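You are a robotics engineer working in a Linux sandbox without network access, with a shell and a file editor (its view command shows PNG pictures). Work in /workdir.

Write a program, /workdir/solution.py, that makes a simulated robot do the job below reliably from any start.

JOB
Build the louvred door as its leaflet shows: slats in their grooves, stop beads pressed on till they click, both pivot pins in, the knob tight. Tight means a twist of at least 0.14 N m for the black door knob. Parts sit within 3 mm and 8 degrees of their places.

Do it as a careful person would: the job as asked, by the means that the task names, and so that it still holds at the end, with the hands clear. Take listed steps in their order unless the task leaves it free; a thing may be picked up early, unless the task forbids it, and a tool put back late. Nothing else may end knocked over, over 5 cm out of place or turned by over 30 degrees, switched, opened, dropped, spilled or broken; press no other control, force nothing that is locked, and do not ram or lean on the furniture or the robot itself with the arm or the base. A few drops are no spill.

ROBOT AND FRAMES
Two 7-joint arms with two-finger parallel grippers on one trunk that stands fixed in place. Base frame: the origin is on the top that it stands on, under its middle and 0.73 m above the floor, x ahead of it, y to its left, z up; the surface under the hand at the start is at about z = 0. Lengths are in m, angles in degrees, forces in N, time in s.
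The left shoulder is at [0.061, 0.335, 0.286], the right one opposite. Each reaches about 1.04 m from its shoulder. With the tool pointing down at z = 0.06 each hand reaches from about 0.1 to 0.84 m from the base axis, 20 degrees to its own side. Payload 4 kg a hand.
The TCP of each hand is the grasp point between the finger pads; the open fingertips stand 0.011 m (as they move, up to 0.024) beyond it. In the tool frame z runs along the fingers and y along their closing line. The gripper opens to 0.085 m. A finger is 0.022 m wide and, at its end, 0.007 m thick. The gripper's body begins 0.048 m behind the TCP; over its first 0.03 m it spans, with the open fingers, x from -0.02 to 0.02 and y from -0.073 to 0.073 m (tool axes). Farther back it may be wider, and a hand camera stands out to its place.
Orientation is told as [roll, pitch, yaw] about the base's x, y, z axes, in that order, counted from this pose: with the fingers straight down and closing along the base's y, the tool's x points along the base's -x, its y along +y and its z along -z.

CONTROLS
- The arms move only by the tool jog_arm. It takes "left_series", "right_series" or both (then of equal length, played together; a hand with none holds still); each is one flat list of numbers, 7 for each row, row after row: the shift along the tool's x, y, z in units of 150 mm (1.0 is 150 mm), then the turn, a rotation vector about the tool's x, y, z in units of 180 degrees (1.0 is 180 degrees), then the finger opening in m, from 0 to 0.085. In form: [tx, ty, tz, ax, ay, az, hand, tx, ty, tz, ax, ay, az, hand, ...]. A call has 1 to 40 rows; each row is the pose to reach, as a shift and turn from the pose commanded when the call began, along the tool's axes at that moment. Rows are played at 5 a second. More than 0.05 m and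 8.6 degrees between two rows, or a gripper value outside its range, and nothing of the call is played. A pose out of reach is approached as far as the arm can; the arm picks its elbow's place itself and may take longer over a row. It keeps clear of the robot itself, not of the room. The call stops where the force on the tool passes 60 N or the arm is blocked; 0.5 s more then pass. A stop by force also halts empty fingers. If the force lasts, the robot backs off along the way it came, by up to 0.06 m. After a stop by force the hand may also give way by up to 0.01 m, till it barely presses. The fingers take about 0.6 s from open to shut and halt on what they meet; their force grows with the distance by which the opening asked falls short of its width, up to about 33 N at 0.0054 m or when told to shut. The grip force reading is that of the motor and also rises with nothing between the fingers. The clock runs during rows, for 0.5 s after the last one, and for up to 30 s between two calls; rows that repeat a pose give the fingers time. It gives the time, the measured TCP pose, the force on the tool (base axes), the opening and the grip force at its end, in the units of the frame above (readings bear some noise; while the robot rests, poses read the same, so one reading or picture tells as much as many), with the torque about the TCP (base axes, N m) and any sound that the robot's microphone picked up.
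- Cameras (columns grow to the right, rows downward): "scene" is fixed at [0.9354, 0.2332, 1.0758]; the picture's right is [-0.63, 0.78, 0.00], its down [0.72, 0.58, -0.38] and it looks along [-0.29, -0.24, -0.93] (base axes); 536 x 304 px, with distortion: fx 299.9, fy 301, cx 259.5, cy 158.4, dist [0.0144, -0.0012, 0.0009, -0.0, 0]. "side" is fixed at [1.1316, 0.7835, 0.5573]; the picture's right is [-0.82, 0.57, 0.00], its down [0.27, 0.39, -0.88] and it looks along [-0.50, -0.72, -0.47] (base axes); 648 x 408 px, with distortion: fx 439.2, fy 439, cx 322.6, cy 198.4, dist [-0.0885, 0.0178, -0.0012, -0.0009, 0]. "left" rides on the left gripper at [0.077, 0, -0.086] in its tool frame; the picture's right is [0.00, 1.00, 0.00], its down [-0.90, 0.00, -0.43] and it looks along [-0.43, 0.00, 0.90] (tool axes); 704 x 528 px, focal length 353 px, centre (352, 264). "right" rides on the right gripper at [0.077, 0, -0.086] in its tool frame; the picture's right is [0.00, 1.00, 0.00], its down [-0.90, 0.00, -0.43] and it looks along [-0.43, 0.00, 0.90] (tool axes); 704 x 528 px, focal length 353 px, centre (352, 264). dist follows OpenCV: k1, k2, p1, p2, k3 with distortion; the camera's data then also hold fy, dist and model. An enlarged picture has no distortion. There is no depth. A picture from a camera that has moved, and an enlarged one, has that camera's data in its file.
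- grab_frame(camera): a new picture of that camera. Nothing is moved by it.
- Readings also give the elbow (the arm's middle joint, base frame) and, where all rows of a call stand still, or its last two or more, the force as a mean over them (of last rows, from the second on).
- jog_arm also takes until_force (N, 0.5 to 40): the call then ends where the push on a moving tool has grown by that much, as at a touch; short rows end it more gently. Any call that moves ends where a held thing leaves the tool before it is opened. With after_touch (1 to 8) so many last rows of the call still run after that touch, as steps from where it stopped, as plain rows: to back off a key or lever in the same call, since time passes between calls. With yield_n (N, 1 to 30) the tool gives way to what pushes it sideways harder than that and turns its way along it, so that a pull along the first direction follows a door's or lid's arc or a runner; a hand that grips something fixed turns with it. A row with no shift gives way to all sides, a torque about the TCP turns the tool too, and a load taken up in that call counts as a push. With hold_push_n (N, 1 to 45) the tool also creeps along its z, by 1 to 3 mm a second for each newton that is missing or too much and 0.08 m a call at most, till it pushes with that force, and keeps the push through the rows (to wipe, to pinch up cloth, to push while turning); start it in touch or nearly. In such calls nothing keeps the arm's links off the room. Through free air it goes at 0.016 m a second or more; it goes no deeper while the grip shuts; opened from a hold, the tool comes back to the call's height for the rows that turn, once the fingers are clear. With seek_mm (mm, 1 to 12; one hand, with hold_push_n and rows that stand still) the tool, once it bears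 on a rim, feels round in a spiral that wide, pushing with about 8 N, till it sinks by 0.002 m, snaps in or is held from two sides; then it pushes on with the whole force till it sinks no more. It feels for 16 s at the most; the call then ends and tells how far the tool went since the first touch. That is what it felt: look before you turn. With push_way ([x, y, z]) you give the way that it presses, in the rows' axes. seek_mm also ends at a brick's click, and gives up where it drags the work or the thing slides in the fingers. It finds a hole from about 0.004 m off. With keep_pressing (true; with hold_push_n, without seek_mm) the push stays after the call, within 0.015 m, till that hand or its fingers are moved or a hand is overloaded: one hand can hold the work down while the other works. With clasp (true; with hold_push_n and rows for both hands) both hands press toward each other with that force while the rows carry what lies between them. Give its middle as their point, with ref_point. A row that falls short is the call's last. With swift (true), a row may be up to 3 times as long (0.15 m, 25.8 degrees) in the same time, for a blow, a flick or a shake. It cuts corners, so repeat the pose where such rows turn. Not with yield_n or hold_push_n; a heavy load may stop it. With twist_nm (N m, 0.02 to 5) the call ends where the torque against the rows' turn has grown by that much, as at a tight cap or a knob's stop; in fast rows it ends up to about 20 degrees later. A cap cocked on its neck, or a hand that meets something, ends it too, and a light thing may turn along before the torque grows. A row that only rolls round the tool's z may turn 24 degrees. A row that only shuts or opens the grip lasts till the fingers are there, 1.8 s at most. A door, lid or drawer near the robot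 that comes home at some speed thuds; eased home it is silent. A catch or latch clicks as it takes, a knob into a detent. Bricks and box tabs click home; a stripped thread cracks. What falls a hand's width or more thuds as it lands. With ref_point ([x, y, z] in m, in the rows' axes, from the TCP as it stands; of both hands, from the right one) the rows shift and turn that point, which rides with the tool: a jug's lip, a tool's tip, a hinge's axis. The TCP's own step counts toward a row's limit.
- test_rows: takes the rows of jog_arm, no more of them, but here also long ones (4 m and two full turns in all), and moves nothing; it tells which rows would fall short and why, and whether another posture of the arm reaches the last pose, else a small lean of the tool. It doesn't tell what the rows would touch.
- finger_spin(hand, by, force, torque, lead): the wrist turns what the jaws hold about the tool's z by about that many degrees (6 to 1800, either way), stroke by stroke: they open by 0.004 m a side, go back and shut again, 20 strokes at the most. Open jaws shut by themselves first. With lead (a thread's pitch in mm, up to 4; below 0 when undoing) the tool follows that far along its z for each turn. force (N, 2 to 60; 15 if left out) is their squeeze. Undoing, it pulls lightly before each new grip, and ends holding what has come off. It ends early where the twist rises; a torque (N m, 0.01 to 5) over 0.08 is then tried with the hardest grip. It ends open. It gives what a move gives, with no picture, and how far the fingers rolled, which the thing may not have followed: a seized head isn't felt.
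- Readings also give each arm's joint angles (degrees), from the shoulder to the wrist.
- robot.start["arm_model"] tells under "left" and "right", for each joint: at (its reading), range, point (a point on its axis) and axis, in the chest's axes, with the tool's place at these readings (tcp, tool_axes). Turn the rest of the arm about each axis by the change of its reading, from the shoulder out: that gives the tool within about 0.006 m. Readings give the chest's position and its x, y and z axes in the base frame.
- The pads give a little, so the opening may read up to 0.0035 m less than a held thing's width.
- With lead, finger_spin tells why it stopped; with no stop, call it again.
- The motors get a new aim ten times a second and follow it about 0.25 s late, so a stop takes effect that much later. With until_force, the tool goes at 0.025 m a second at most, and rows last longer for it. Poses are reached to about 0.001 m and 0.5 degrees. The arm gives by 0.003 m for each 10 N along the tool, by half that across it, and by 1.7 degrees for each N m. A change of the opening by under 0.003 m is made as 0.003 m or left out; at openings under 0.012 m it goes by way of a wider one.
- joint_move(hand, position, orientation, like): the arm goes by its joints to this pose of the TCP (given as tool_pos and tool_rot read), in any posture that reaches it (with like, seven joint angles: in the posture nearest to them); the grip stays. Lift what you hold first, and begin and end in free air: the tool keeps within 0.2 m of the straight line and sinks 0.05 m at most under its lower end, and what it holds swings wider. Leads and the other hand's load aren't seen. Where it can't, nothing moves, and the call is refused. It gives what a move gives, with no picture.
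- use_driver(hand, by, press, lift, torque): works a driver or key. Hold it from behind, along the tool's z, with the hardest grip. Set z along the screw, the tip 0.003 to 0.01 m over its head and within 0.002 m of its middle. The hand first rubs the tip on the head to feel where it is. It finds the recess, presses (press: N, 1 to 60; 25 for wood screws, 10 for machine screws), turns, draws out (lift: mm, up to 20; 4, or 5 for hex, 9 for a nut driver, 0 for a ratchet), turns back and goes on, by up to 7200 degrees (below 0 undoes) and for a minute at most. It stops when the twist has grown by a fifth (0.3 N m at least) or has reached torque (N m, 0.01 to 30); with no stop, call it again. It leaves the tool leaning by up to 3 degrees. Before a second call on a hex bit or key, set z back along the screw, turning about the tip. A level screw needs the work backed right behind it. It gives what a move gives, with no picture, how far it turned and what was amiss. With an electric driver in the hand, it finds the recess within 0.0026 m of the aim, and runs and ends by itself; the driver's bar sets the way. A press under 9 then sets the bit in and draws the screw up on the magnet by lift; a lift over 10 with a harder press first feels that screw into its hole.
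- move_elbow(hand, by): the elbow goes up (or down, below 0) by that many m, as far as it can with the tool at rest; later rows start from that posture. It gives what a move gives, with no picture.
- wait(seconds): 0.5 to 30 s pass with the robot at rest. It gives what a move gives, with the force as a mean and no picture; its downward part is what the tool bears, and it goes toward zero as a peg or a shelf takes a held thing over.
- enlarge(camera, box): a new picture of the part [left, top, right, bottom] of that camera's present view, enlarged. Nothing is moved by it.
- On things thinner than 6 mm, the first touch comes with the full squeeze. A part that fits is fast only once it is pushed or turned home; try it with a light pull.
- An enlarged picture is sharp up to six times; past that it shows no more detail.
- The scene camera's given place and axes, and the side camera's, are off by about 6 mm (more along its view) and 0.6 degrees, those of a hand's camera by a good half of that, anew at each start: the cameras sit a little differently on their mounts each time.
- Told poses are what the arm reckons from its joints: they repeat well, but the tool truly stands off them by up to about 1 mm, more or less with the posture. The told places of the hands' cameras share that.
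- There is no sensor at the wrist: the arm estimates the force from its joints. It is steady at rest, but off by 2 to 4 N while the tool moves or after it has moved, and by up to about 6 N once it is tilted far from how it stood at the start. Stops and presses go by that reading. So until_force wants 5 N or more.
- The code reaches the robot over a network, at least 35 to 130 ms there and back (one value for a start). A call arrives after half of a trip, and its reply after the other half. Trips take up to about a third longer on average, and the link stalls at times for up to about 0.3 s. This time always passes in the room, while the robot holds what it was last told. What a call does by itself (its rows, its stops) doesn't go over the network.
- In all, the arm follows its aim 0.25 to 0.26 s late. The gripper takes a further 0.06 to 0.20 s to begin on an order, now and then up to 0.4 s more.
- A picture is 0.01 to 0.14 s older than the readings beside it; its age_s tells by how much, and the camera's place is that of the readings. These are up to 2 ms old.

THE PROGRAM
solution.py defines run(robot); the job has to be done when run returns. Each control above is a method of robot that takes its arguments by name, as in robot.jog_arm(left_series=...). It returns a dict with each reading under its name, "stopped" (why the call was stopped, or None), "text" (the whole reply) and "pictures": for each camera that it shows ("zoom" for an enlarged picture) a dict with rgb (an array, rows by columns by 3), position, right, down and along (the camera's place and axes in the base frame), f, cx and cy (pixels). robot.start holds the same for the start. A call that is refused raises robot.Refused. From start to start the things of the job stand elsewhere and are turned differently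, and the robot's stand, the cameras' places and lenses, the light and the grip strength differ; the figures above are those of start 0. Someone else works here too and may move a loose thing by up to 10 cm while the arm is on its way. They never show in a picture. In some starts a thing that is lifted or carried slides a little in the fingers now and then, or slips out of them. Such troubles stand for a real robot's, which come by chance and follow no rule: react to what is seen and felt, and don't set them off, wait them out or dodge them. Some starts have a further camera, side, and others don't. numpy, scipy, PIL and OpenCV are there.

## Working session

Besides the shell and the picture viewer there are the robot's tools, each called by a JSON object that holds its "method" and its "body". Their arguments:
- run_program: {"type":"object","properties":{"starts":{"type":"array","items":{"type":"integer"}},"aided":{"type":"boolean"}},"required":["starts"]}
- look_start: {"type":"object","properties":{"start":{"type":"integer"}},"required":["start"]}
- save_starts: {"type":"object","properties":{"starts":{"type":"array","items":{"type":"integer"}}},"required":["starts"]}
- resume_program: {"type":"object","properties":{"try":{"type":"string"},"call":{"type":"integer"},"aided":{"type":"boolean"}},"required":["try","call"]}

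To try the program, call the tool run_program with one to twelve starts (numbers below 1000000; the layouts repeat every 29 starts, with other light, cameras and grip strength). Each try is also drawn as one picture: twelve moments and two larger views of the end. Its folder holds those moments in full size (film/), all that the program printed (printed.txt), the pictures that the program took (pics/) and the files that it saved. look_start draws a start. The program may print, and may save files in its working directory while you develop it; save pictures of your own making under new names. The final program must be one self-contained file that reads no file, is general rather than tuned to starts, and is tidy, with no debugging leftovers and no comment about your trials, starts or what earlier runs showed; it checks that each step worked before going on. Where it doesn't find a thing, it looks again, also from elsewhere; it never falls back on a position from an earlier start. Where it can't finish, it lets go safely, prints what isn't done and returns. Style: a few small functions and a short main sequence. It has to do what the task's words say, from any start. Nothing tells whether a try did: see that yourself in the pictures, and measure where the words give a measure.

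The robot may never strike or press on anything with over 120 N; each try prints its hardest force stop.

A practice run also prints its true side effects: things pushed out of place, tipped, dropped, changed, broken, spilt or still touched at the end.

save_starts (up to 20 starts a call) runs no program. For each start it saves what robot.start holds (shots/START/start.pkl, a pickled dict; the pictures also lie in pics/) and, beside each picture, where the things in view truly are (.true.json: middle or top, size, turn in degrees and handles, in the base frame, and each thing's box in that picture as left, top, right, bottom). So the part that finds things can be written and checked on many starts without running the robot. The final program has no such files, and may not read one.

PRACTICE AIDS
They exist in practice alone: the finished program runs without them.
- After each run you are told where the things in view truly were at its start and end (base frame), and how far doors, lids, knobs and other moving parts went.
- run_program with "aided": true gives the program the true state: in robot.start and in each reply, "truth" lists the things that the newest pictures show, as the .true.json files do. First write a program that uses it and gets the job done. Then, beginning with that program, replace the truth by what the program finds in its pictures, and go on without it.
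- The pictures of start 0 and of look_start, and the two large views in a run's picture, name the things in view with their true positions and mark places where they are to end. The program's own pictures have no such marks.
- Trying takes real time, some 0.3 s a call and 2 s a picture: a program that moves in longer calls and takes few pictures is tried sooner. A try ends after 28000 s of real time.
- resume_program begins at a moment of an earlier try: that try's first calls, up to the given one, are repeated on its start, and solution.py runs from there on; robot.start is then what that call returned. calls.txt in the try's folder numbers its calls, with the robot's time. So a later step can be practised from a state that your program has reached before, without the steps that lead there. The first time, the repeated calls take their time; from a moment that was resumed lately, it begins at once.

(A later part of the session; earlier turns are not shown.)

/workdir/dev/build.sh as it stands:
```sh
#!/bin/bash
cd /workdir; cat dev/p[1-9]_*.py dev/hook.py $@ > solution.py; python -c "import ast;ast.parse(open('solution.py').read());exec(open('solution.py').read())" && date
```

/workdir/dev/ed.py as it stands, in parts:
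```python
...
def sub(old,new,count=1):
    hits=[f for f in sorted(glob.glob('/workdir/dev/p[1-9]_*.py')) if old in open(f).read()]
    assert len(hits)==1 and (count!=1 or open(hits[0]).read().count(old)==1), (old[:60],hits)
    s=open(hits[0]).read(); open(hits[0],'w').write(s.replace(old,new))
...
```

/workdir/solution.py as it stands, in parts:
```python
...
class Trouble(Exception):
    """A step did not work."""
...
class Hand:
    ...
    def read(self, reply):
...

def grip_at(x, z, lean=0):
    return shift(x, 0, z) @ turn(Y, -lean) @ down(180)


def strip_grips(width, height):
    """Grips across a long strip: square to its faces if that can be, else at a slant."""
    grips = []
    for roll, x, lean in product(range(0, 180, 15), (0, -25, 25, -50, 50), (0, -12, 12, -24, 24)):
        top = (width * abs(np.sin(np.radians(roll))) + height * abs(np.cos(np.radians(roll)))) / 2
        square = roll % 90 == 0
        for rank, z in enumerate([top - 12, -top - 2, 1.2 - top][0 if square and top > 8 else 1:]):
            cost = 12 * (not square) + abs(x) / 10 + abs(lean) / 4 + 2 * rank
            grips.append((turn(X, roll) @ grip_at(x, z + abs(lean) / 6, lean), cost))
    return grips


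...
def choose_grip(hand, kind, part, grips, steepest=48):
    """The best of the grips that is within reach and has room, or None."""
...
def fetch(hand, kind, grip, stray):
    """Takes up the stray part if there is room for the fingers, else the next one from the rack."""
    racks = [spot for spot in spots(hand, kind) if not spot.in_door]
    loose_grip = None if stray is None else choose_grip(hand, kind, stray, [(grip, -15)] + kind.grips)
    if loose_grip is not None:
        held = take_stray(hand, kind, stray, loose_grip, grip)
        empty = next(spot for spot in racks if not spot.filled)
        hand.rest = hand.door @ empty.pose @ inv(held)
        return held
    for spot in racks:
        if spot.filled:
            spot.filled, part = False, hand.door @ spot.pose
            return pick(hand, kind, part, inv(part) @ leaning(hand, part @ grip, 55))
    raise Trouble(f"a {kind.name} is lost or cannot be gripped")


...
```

```bash
cd /workdir; cat dev/p3_steps.py dev/p4_main.py; cat dev/hook.py
```

```text
# ---------------------------------------------------------------- slats

def slat_grip(hand, home):
    """The hand in the slat's axes: clear of the stud, both ends in view, leaning as far as reach needs."""
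    for lean in range(21, 45, 3):
        grip = grip_at(-7 - lean / 2, 6 + lean / 8, lean)
        if hand.reaches(shift(z=22) @ hand.door @ home @ shift(z=46) @ grip):
            return grip
    raise Trouble("a groove is out of reach")


def slat_ends(view, slat):
    """How much farther out than expected the near and the far end of the slat's top edge are seen."""
    xs, offsets = np.arange(-6, 8, 0.25), []
    for end in (-1, 1):
        pixels = view.project(apply(slat, box(end * (77 + xs), (-0.8, 0, 0.8), [16]))).reshape(-1, 3, 2)
        rgb = view.colours(pixels).mean(1)
        steps = np.abs(rgb[4:] - rgb[:-4]).mean(1)
        first = np.argmax(np.r_[steps[:-4] > 6, True])
        offsets.append(xs[2 + first + steps[first:first + 4].argmax()])
    log('ends', np.array(offsets))
    return np.array(offsets)


def place_slat(hand, spot, stray):
    """The slat goes in with its near end a little ahead, then slides home by its own weight."""
    home = spot.pose
    grip = slat_grip(hand, home)
    held = fetch(hand, SLAT, grip, stray)
    ready = hand.door @ home @ shift(1, 0, 46) @ turn(Y, -3) @ inv(held)
    hand.go(hand.risen(108), shift(z=22) @ ready, ready)
    view = hand.look()
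    save(f'ready_{hand.reply["time"]:.0f}', dict(view=view, pose=hand.pose, held=held, door=hand.door))
    if not hand.holds() or np.abs(slat_ends(view, hand.pose @ held)).max() > 2:
        raise Trouble("a slat slid in the fingers")
    door = sight_door(hand, [view], placed(hand.pose @ held, SLAT.shape))
    beside_rail = home[1, 3] - hand.sign * BAY_Y > 50
    last = 27.6 + 4 * beside_rail - min(apply(inv(held), [(-11, 0, 0), (11, 0, 0)])[:, 2])
    way = [door @ home @ shift(dx, 0, lift) @ turn(Y, -tilt) @ inv(held)
           for dx, lift, tilt in ((1, 37.5, 3), (-2, 36.5, 3), (-2, 31.5, 1.5), (0, last, 0))]
    hand.move(way[0], None, way[1], None, way[2], way[3], None, step=3, until_force=25)
    log('in', as_six(inv(way[3]) @ hand.pose), hand.force)
    if hand.reply["stopped"] or np.abs(slat_ends(hand.look(), hand.pose @ held)).min() > 2:
        hand.go(ready)
        raise Trouble("a slat caught on its grooves")
    hand.move(11, None, None)
    hand.go(door @ home @ shift(z=50) @ grip)


def check_slat(hand, spot):
    home = hand.door @ spot.pose
    pose = home @ turn(X, 22) @ shift(z=70) @ slat_grip(hand, spot.pose)
    hand.go(pose)
    home = home @ turn(X, -1.4)
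    view = hand.look()
    found, share = locate([view], SLAT.shape, home, (0.7, 0.5, 3, 0.3, 2, 0.1), (8, 4, 2), whiteness,
                          spacing=4, hidden_by=fitted_pieces(hand))
    offset = as_six(inv(home) @ found)
    log('home', offset, share)
    save(f'out_{hand.reply["time"]:.0f}', dict(view=view, home=home))
    if share < 0.5 or offset[2] > 5 or abs(offset[4]) > 3:
        raise Trouble("a slat is not home")


# ---------------------------------------------------------------- stop beads

def place_bead(hand, spot, stray):
    """Sets the bead on its two pegs and presses it down."""
    grip = grip_at(0, -3.5)
    home = hand.door @ spot.pose
    above = leaning(hand, home @ shift(z=25) @ grip, 15)
    hand.go(hand.risen(110), 50, shift(z=15) @ above, above)
    found, share = locate([hand.look()], PEGS, home, (2, 2, 0.4, 0.02, 0.02, 0.3), (8, 4, 2), woodiness, spacing=2)
    log('pegs', as_six(inv(home) @ found), share)
    home = found if share > 0.4 else home
    held = fetch(hand, BEAD, grip, stray)
    hand.go(hand.risen(92), home @ shift(z=28) @ inv(held), home @ shift(z=18) @ inv(held))
    view = hand.look()
    found, share = locate([view], BEAD.shape, hand.pose @ held, (3, 2, 3, 6, 4, 0.5), (24, 12, 6, 2), greenness, spacing=5)
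    log('held', as_six(inv(hand.pose @ held) @ found), share, hand.opening)
    save(f'bead_{hand.reply["time"]:.0f}', dict(view=view, pose=hand.pose, held=held, door=hand.door))
    if not hand.holds() or share < 0.6 or norm((inv(hand.pose @ held) @ found)[:3, 3]) > 7:
        raise Trouble("a stop bead slid in the fingers")
    held = inv(hand.pose) @ found
    hand.go(home @ shift(z=11) @ inv(held), step=3)
    hand.heard = ""
    hand.press(-Z, 7, 8)
    log('light', as_six(inv(home) @ hand.pose @ held), hand.force, hand.heard)
    if (inv(home) @ hand.pose @ held)[2, 3] > 4.5:
        hand.press(-Z, 25, 3, seek_mm=3)
    elif "snap" not in hand.heard:
        hand.press(-Z, 28)
    log('pressed', as_six(inv(home) @ hand.pose @ held), hand.force, hand.heard)
    hand.move(38, None)
    hand.go(shift(z=30) @ hand.pose)


def check_bead(hand, spot):
    """Presses the bead with the fingertips if it has not clicked, and sees that it lies flat."""
    home = hand.door @ spot.pose
    top = leaning(hand, home @ grip_at(0, 5.5), 25)
    clicked, hand.heard = "snap" in hand.heard, ""
    for pressed in (False, True):
        hand.go(50, shift(z=25) @ top)
        found, share = locate([hand.look()], BEAD.shape, home, (1.5, 1.5, 3, 3, 3, 0.5), (12, 6, 2), greenness, spacing=5)
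        offset = as_six(inv(home) @ found)
        log('lies', offset, share, clicked, hand.heard)
        if share < 0.6 or norm(offset[:2]) > 4:
            break
        if (clicked or pressed) and offset[2] < 3.5 and abs(offset[4]) < 1.2:
            return
        if not pressed:
            hand.go(0, None, None, shift(z=12) @ top)
            hand.press(-Z, 45, 15)
            hand.go(shift(z=25) @ top)
    raise Trouble("a stop bead is not home")


# ---------------------------------------------------------------- pivot pins

def place_pin(hand, spot, stray):
    """Starts the pin in its hole; the fingers leave no room to push it all the way."""
    held = fetch(hand, PIN, grip_at(-1.5, -6), stray)
    ready = hand.door @ spot.pose @ shift(-40) @ inv(held)
    hand.go(hand.risen(50), at_height(ready, max(hand.pose[2, 3], ready[2, 3])), ready)
    home = sight_door(hand, [hand.look()]) @ spot.pose
    if not hand.holds():
        raise Trouble("a pivot pin slid out of the fingers")
    hand.go(home @ shift(-28) @ inv(held), step=6)
    hand.move(home @ shift(-10) @ inv(held), None, step=2, until_force=8)
    log('in', as_six(inv(home) @ hand.pose @ held), hand.force)
    if (inv(home) @ hand.pose @ held)[0, 3] < -16:
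        hand.go(ready)
        raise Trouble("a pivot pin met the rim of its hole")
    hand.move(30, None)
    hand.go(shift(z=25) @ hand.pose)


def pin_gap(hand, spot):
    """How far the pin's collar stands off the door."""
    hand.go(hand.risen(70), 60, leaning(hand, hand.door @ spot.pose @ grip_at(-85, 30), 0))
    view = hand.look()
    home = sight_door(hand, [view]) @ spot.pose
    fits = [locate([view], PIN.shape[1:], home @ shift(-gap), (3, 0.5, 0.5, 0.01, 0.5, 0.5), (6, 3, 2), whiteness, spacing=3)
            for gap in (0, 5, 10, 15)]
    found, share = max(fits, key=lambda result: result[1])
    log('pin', as_six(inv(home) @ found), share)
    save(f'pin_{hand.reply["time"]:.0f}', dict(view=view, home=home, found=found))
    if share < 0.4:
        raise Trouble("a pivot pin is not in its hole")
    return -(inv(home) @ found)[0, 3]


def press_pins(hands):
    """Pushes the two pins home against each other, since the jig slides under a push from one side."""
    homes = {hand: next(spot for spot in spots(hand, PIN) if spot.in_door) for hand in hands}
    for beyond in (4, 7, 8.5, None):
        gaps = {hand: pin_gap(hand, spot) for hand, spot in homes.items()}
        if max(gaps.values()) < 1.5:
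            return
        if beyond is None:
            raise Trouble("a pivot pin is not home")
        series = {}
        for hand, spot in homes.items():
            home = hand.door @ spot.pose
            spindle = leaning(hand, home @ grip_at(-15.5 - gaps[hand], -6), 25)
            hand.raise_elbow()
            hand.go(26, shift(z=30) @ spindle, shift(z=12) @ spindle)
            hand.go(spindle, 0, None, step=6, until_force=12)
            push = hand.pose[:3, :3].T @ home[:3, 0] * (gaps[hand] + 2.5 + beyond) / 150
            series[hand.side + "_series"] = [n for k in range(1, 17) for n in (*push * min(k / 14, 1), 0, 0, 0, 0)]
        gripped = [hand.pose for hand in hands]
        reply = hands[0].robot.jog_arm(**series)
        for hand in hands:
            hand.read(reply)
        log('pushed', [as_six(inv(hand.door @ spot.pose) @ hand.pose)[:3] for hand, spot in homes.items()], [hand.force for hand in hands], [hand.opening for hand in hands], hands[0].heard, reply['stopped'])
        for hand in hands:
            hand.move(26, None)
        for hand, pose in zip(hands, gripped):
            hand.go(pose, shift(z=35) @ pose)


# ---------------------------------------------------------------- knob

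def find_knob(hands, last_seen):
    """Looks where the knob was last seen, then over the whole jig."""
    x, y, _ = (inv(hands[0].door) @ last_seen)[:3, 3]
    near, far = hands if y > 0 else hands[::-1]
    rounds = [(near, [(x, abs(y))]), (far, [(170, 80)])] + [(hand, WHERE_TO_LOOK[KNOB]) for hand in (near, far)]
    for hand, places in rounds:
        knob = search(hand, KNOB, places)
        park(hand)
        if knob is not None:
            upright = min(KNOB.lies[:2], key=lambda lie: norm(lie[:3, 2] - knob[:3, 2]))
            last_seen[:] = shift(*knob[:3, 3]) @ upright if norm(upright[:3, 2] - knob[:3, 2]) < 0.3 else knob
            return last_seen.copy()
    raise Trouble("the knob is not to be seen")


def pick_knob(hands, knob):
    for hand in sorted(hands, key=lambda hand: norm(knob[:3, 3] - hand.shoulder)):
        grip = choose_grip(hand, KNOB, knob, KNOB.grips)
        if grip is not None:
            held = pick(hand, KNOB, knob, grip)
            hand.lift()
            return hand, held
    raise Trouble("the knob cannot be gripped")


def clear_knob_away(hands, last_seen):
    """Moves the knob to an emptied rack if it stands where the fingers need room for a bead or a pin."""
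    knob = find_knob(hands, last_seen)
    x, y, _ = (inv(hands[0].door) @ knob)[:3, 3]
    if min(np.hypot(x - a, abs(y) - b) for a, b in ((180, 125), (180, 320), (95, 235), (100, 280), (105, 335))) < 62:
        hand, held = pick_knob(hands, knob)
        goal = apply(hand.door, (-30, hand.sign * 330, BOARD_TOP + 16))
        hand.rest = shift(*goal - knob[:3, 3]) @ hand.rest
        put_down(hand)
        last_seen[:3, 3] = goal
        park(hand)


def turn_knob_over(hand, held):
    """Passes the knob, held by its stem, to the other hand. Returns its pose in that hand."""
    middle, level = meeting(hand)
    knob = middle @ turn(Y, 90)
    taken = grip_at(0, -1) @ turn(Z, 180)
    hand.other.move(54)
    hand.other.swing(knob @ taken @ shift(z=-130))
    offer = max((knob @ turned @ inv(held) for turned in KNOB.turns), key=lambda pose: pose[0, 0])
    hand.go(shift(0, hand.sign * 100) @ shift(*middle[:3, 3]) @ down(180))
    hand.swing(offer)
    take_over(hand, knob @ taken)
    park(hand)
    hand.other.lift()
    return inv(taken)


def start_knob(hands, last_seen):
    """Sets the knob on the stud."""
    hand, held = pick_knob(hands, find_knob(hands, last_seen))
    if held[2, 2] > 0:
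        hand, held = hand.other, turn_knob_over(hand, held)
    home = hand.door @ spots(hand, KNOB)[0].pose
    grip = choose_grip(hand, KNOB, home @ shift(z=3), [(inv(held), 0)], steepest=80)
    if grip is None:
        raise Trouble("the stud is out of reach")
    home = home @ grip @ held
    hand.rest = shift(*apply(hand.door, (-30, hand.sign * 330, BOARD_TOP + 16)) - home[:3, 3]) @ home @ inv(held)
    hand.go(at_height(home @ inv(held), 130), home @ shift(z=24) @ inv(held))
    view = hand.look()
    found, share = locate([view], KNOB.shape, hand.pose @ held, (2, 1, 2, 3, 3, 0.01), (12, 6, 2), darkness, spacing=3)
    log('held', as_six(inv(hand.pose @ held) @ found), share, hand.opening)
    save(f'knob_{hand.reply["time"]:.0f}', dict(view=view, pose=hand.pose, held=held, door=hand.door))
    if not hand.holds() or share < 0.4:
        raise Trouble("the knob slid in the fingers")
    door = sight_door(hand, [view], placed(found, KNOB.shape))
    home, held = door @ inv(hand.door) @ home, held @ shift(*(inv(hand.pose @ held) @ found)[:3, 3])
    hand.go(home @ shift(z=16) @ inv(held), step=4)
    hand.press(-Z, 6, 8)
    log('on', as_six(inv(home) @ hand.pose @ held), hand.force)
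    if (inv(home) @ hand.pose @ held)[2, 3] > 7:
        hand.press(-Z, 8, 3, seek_mm=4)
        log('on', as_six(inv(home) @ hand.pose @ held), hand.force)
    if (inv(home) @ hand.pose @ held)[2, 3] > 7:
        raise Trouble("the knob does not go on the stud")
    hand.move(46, None, None)
    hand.go(hand.pose @ shift(z=-40))
    return hand


def sight_knob(hand):
    """The pose of the knob on its stud, by a picture from above."""
    home = hand.door @ spots(hand, KNOB)[0].pose
    hand.go(46, shift(*home[:3, 3]) @ grip_at(0, 35))
    view = hand.look()
    knob, share = locate([view], KNOB.shape, home @ shift(z=2), (1, 1, 2, 1, 1, 0.01), (10, 5, 2), darkness, spacing=3)
    log('knob', as_six(inv(home) @ knob), share)
    save(f'stud_{hand.reply["time"]:.0f}', dict(view=view, home=home, found=knob))
    if share < 0.6:
        raise Trouble("the knob is not on the stud")
    return sight_door(hand, [view], placed(knob, KNOB.shape)) @ spots(hand, KNOB)[0].pose


def fit_knob(hands, last_seen):
    hand = start_knob(hands, last_seen)
    home = sight_knob(hand)
    hand.go(shift(*home[:3, 3]) @ grip_at(0, 0), step=15)
    for _ in range(6):
        hand.read(hand.robot.finger_spin(hand=hand.side, by=720, force=20, torque=KNOB_TORQUE, lead=1.0))
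        log([l for l in hand.reply['text'].splitlines() if not l.startswith(('left_', 'right_', 'chest'))], as_six(inv(home) @ hand.pose)[:3])
        if hand.reply["stopped"]:
            break
    tight = "twist" in (hand.reply["stopped"] or "")
    hand.go(46, None, shift(z=35) @ hand.pose)
    sight_knob(hand)
    if not tight:
        raise Trouble("the knob does not get tight")
    spots(hand, KNOB)[0].filled = True


# ---------------------------------------------------------------- the job

KNOB_TORQUE = 0.22
WHERE_TO_LOOK = {SLAT: [(0, 230), (0, 100), (0, 380), (160, 230)],
                 BEAD: [(130, 180), (0, 100), (170, 330), (0, 330), (170, 0)],
                 PIN: [(100, 300), (180, 380), (-20, 330), (160, 130)],
                 KNOB: [(170, 300), (170, 80), (0, 130), (0, 360)]}


def stand_clear(hands):
    """Puts down what the hands hold and takes them out of the way."""
    for hand in sorted(hands, key=Hand.holds):
        try:
            if hand.holds() and hand.other.holds():
                hand.move(hand.opening + 20, None, None, hand.pose @ shift(z=-60))
            elif hand.holds():
                hand.lift()
                put_down(hand)
            park(hand)
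        except Trouble:
            hand.move(min(hand.opening + 12, OPEN), None, None, hand.risen(160))


def insist(hands, step, *args, tries=6):
    for left_over in reversed(range(tries)):
        try:
            log('==', step.__name__, [getattr(a, 'side', getattr(a, 'name', '')) for a in args], max(h.reply['time'] for h in hands))
            return step(*args)
        except Trouble as trouble:
            if not left_over:
                raise
            print(f"{trouble}; trying again")
            stand_clear(hands)


def fit_next(hand, kind, place, check):
    """Fits one more part of a kind on this hand's side, after finding any that went astray."""
    hand.raise_elbow()
    own = spots(hand, kind)
    goal, stray = next(spot for spot in own if spot.in_door and not spot.filled), None
    if sum(spot.filled for spot in own) < len(own) / 2:
        stray = search(hand, kind, WHERE_TO_LOOK[kind])
    spot, offset = (None, None) if stray is None else spot_of(hand, kind, stray)
    if spot is None:
        place(hand, goal, stray)
    elif spot.in_door:
        goal = spot
    else:
        spot.pose, spot.filled = spot.pose @ shift(*offset[:2]) @ turn(Z, offset[5]), True
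        place(hand, goal, None)
    check(hand, goal)
    goal.filled = True


def fit_all(hands, kind, place, check):
    for hand in hands:
        for _ in range(len(spots(hand, kind)) // 2):
            insist(hands, fit_next, hand, kind, place, check)
        park(hand)


def build(robot, hands):
    door = find_door(robot, hands)
    for hand in hands:
        calibrate(hand, door)
        park(hand)
    keep(hands, 'calibrated')
    fit_all(hands, SLAT, place_slat, check_slat)
    keep(hands, 'slats')
    knob = hands[0].door @ shift(170, 80)
    insist(hands, clear_knob_away, hands, knob)
    fit_all(hands, BEAD, place_bead, check_bead)
    keep(hands, 'beads')
    fit_all(hands, PIN, place_pin, pin_gap)
    insist(hands, press_pins, hands, tries=2)
    stand_clear(hands)
    keep(hands, 'pins')
    insist(hands, fit_knob, hands, knob)


def run(robot):
    kit = lay_out_kit()
    left, right = hands = Hand(robot, "left", kit), Hand(robot, "right", kit)
    left.other, right.other = right, left
    try:
        build(robot, hands)
        print("The door is built.")
    except (Trouble, robot.Refused) as trouble:
        missing = [spot.kind.name for spot in kit if spot.in_door and not spot.filled]
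        print(f"Not finished: {trouble}. Not fitted:", {name: missing.count(name) for name in missing})
    if left.door is not None and right.door is not None:
        stand_clear(hands)


import pickle, time as _time
np.set_printoptions(precision=2, suppress=True, linewidth=200)
def log(*a): print(*[round(float(v), 2) if isinstance(v, (float, np.floating)) else v for v in a])
def save(name, d):
    d = dict(d)
    for k, v in d.items():
        if isinstance(v, View):
            d[k] = dict(v.__dict__); d[k]['rgb'] = v.rgb.astype(np.float16)
    pickle.dump(d, open(name + '.pkl', 'wb'))
_move = Hand.move
def _logged(self, *way, **kw):
    r = _move(self, *way, **kw)
    extra = [l for l in r['text'].split('\n') if not l.startswith(('left_', 'right_', 'time', 'chest', 'hardest press', 'left joints', 'right joints', 'stops so far', 'heard: snap'))]
    if extra or r['stopped']: print('   !', self.side, r['time'], extra, self.force, r[self.side + '_joint angles'])
    return r
Hand.move = _logged
def keep(hands, name='state'):
    print('KEEP', name, max(h.reply['time'] for h in hands))
    pickle.dump([(h.lens, h.door, h.grip, [s.filled for s in h.kit], h.gain) for h in hands], open(name + '.pkl', 'wb'))
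def restore(robot, path):
    st = pickle.load(open(path, 'rb')); s0 = pickle.load(open('/workdir/shots/0/start.pkl', 'rb'))
    robot.start.setdefault('arm_model', s0['arm_model'])
    robot.start['pictures'] = {**s0['pictures'], **robot.start.get('pictures', {})}
    kit = lay_out_kit()
    hands = [Hand(robot, 'left', kit), Hand(robot, 'right', kit)]
    hands[0].other, hands[1].other = hands[1], hands[0]
    for h, s in zip(hands, st): h.lens, h.door, h.grip = s[:3]; h.gain = s[4]
    for spot, f in zip(kit, st[0][3]): spot.filled = f
    return hands
```

```bash
cd /workdir; cat dev/drop.py dev/dv.py dev/t14.py dev/ed.py dev/pl.sh dev/rl.sh; ls runs | tail -30; nproc
```

```text
# dev only: drop parts on purpose
_pick, _dropped, _rng = pick, {}, None
DROP = {'slat': 0.5, 'stop bead': 1.0, 'pivot pin': 1.0, 'knob': 0.6}
_fresh = [True]
def pick(hand, kind, part, grip):
    global _rng
    if _rng is None: _rng = np.random.default_rng(int(abs(hand.lens[0, 3]) * 1e4))
    held = _pick(hand, kind, part, grip)
    if _fresh[0] and not hand.other.holds():
        _fresh[0] = False
        if _rng.random() < DROP[kind.name]:
            up, side = _rng.uniform(45, 85), _rng.uniform(0, 1) ** 2 * 40
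            to = hand.door[:3, 3] - hand.pose[:3, 3]; to[2] = 0
            hand.move(shift(z=up) @ hand.pose, shift(*Z * up + side * to / norm(to)) @ hand.pose, hand.opening + 7, None, None)
            hand.move(0)
            print('DROPPED', kind.name, round(up), round(side))
            raise Trouble('dropped')
    return held
_insist = insist
def insist(hands, step, *args, tries=6):
    _fresh[0] = True
    try:
        _insist(hands, step, *args, tries=min(tries, 4))
    except Trouble as t:
        print('GAVE UP', t); stand_clear(hands)
        if step is fit_next:
            next(s for s in spots(args[0], args[1]) if s.in_door and not s.filled).filled = True
import sys,glob,pickle,json,time; sys.path.insert(0,'/workdir/dev')
import builtins
src=''.join(open(f).read() for f in sorted(glob.glob('/workdir/dev/p[0-9]_*.py')))
exec(src)
np.set_printoptions(precision=2,suppress=True,linewidth=200)
def log(*a): print(*[round(float(v), 2) if isinstance(v, (float, np.floating)) else v for v in a])
def save(*a): pass
def rd(f):
    d=pickle.load(open(f,'rb'))
    for k,v in d.items():
        if isinstance(v,dict) and 'rgb' in v:
            w=View.__new__(View); w.__dict__.update(v); w.rgb=w.rgb.astype(np.float32); d[k]=w
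    return d
def pic(f):
    d=json.load(open(f[:-4]+'.json')); d['rgb']=cv2.imread(f)[:,:,::-1].copy(); return d
def draw(view,items,crop=None,s=2,spacing=6,blockers=False):
    im=cv2.resize(np.clip(view.rgb,0,255).astype(np.uint8)[:,:,::-1].copy(),None,fx=s,fy=s,interpolation=cv2.INTER_CUBIC)
    for (shape,pose,*hid),col in zip(items,[(0,0,255),(0,255,0),(255,0,0),(0,255,255)]*9):
        p,n=outline(view,shape,pose,spacing,*hid)
        for u in view.project(apply(pose,p)): cv2.circle(im,tuple(int(round(v)) for v in (u+.5)*s-.5),1,col,-1)
    if blockers:
        for b in view.blockers:
            q=view.project(b); q=q[np.isfinite(q[:,0])]; cv2.polylines(im,[((q[hull(q)[0]]+.5)*s).astype(np.int32)],True,(255,255,0))
    if crop: im=im[int(crop[1]*s):int(crop[3]*s),int(crop[0]*s):int(crop[2]*s)]
    return im
def sheet(ims,cols,out='/workdir/m.png'):
    h=max(i.shape[0] for i in ims); w=max(i.shape[1] for i in ims)
    ims=[np.pad(i,((0,h-i.shape[0]),(0,w-i.shape[1]),(0,0))) for i in ims]
    while len(ims)%cols: ims.append(np.zeros_like(ims[0]))
    cv2.imwrite(out,np.vstack([np.hstack(ims[i:i+cols]) for i in range(0,len(ims),cols)]))
class FakeHand:
    def __init__(s,d):
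        s.door=d['door']; s.side=d['side']; s.sign=1 if s.side=='left' else -1; s.kit=lay_out_kit()
        for sp,f in zip(s.kit,d['filled']): sp.filled=f
        s.shoulder=np.array([61,335*s.sign,286.]); s.other=s
    reaches=Hand.reaches
KINDS={k.name:k for k in (SLAT,BEAD,PIN,KNOB)}
exec(open('/workdir/dev/dv.py').read())
key=lambda f:int(f.split('_')[-1][:-4])
for run,n in (('018_start9',9),('018_start5',4),('018_start6',3),('017_start21',6)):
    for f in sorted(glob.glob(f'/workdir/runs/{run}/search_*'),key=key)[:n]:
        d=rd(f); h=FakeHand(d); views=[d[str(i)] for i in range(3)]; k=KINDS[d['kind']]
        mid=(views[0].pose[:3,3]+views[2].pose[:3,3])/2+60*X*(k is not SLAT)
        t=time.time(); sc,p=find_in(h,views,k,mid); print(f[-25:],k.name,round(sc,2),None if p is None else as_six(inv(h.door)@p),round(time.time()-t))
import glob
def sub(old,new,count=1):
    hits=[f for f in sorted(glob.glob('/workdir/dev/p[1-9]_*.py')) if old in open(f).read()]
    assert len(hits)==1 and (count!=1 or open(hits[0]).read().count(old)==1), (old[:60],hits)
    s=open(hits[0]).read(); open(hits[0],'w').write(s.replace(old,new))
def block(start,end,new):
    hits=[f for f in sorted(glob.glob('/workdir/dev/p[1-9]_*.py')) if start in open(f).read()]
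    assert len(hits)==1,(start,hits)
    s=open(hits[0]).read(); a=s.index(start); b=s.index(end,a+1) if end else len(s)
    open(hits[0],'w').write(s[:a]+new+s[b:])
#!/bin/bash
# compact print log
grep -v "^   ! [a-z]* [0-9.]* \['hardest press[^']*', 'stops so far: [0-9]*'\]" /workdir/runs/$1/printed.txt | sed -e "s/'hardest press of base, trunk or arm so far: [0-9]* N', 'stops so far: [0-9]*'//; s/; the commanded pose[^]]*//" | cut -c1-${2:-200}
#!/bin/bash
# recovery log
dev/pl.sh $1 ${2:-120} | grep -v '^pick slat\|^ends\|^door\|^in \|^home\|^park\|^elbow\|^pegs\|^light\|^pressed\|^dropped\|^==\|^KEEP\|mount\|^\[.time\|^knob' | sed -e 's/^grip \([0-9.]*\).*/g\1/; s/; trying again//; s/  */ /g; s/^search //; s/pivot //; s/stop bead/bead/' | awk '/^g[0-9]/{printf "%s ",$0;next}{print}'
011_start9
012_start17
012_start4
012_start9
013_start21
013_start4
013_start6
013_start9
014_start6
015_start1
015_start2
015_start3
015_start5
016_start5
016_start6
017_start21
017_start4
017_start5
017_start9
018_start4
018_start5
018_start6
018_start9
019_start0
019_start1
019_start5
019_start6
020_start0
021_start0
021_start9
2
```

```bash
cd /workdir
cat > dev/final.py <<'E'
import glob,re,ast
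src=''.join(open(f).read() for f in sorted(glob.glob('/workdir/dev/p[1-9]_*.py')))
lines=[l for l in src.splitlines() if not re.match(r'\s*(log|save|keep)\(',l) and '# DEV' not in l]
out='\n'.join(lines).rstrip()+'\n'
ast.parse(out); exec(out,{})
open('/workdir/solution.py','w').write(out); print(len(lines),'lines; longest',max(map(len,lines)))
E
python - <<'E'
import sys; sys.path.insert(0,'dev')
from ed import *
sub('''    if share < 0.4:
        raise Trouble("a pivot pin is not in its hole")''','''    if share < 0.28:
        raise Trouble("a pivot pin is not in its hole")''')
sub("cost = 12 * (not square) +","cost = AWKWARD * (not square) +")
sub('''def grip_at(x, z, lean=0):''','''AWKWARD = 20    # the cost from which a grip is a last resort


def grip_at(x, z, lean=0):''')
sub('''    loose_grip = None if stray is None else choose_grip(hand, kind, stray, [(grip, -15)] + kind.grips)
''','''    dearest = AWKWARD if any(spot.filled for spot in racks) else np.inf
    grips = [(grip, -15)] + [option for option in kind.grips if option[1] < dearest]
    loose_grip = None if stray is None else choose_grip(hand, kind, stray, grips)
''')
E
python dev/final.py; python -m pyflakes solution.py 2>&1 | head; dev/build.sh
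```

```text
1186 lines; longest 125
python3.13: No module named pyflakes
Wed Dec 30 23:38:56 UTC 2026
```

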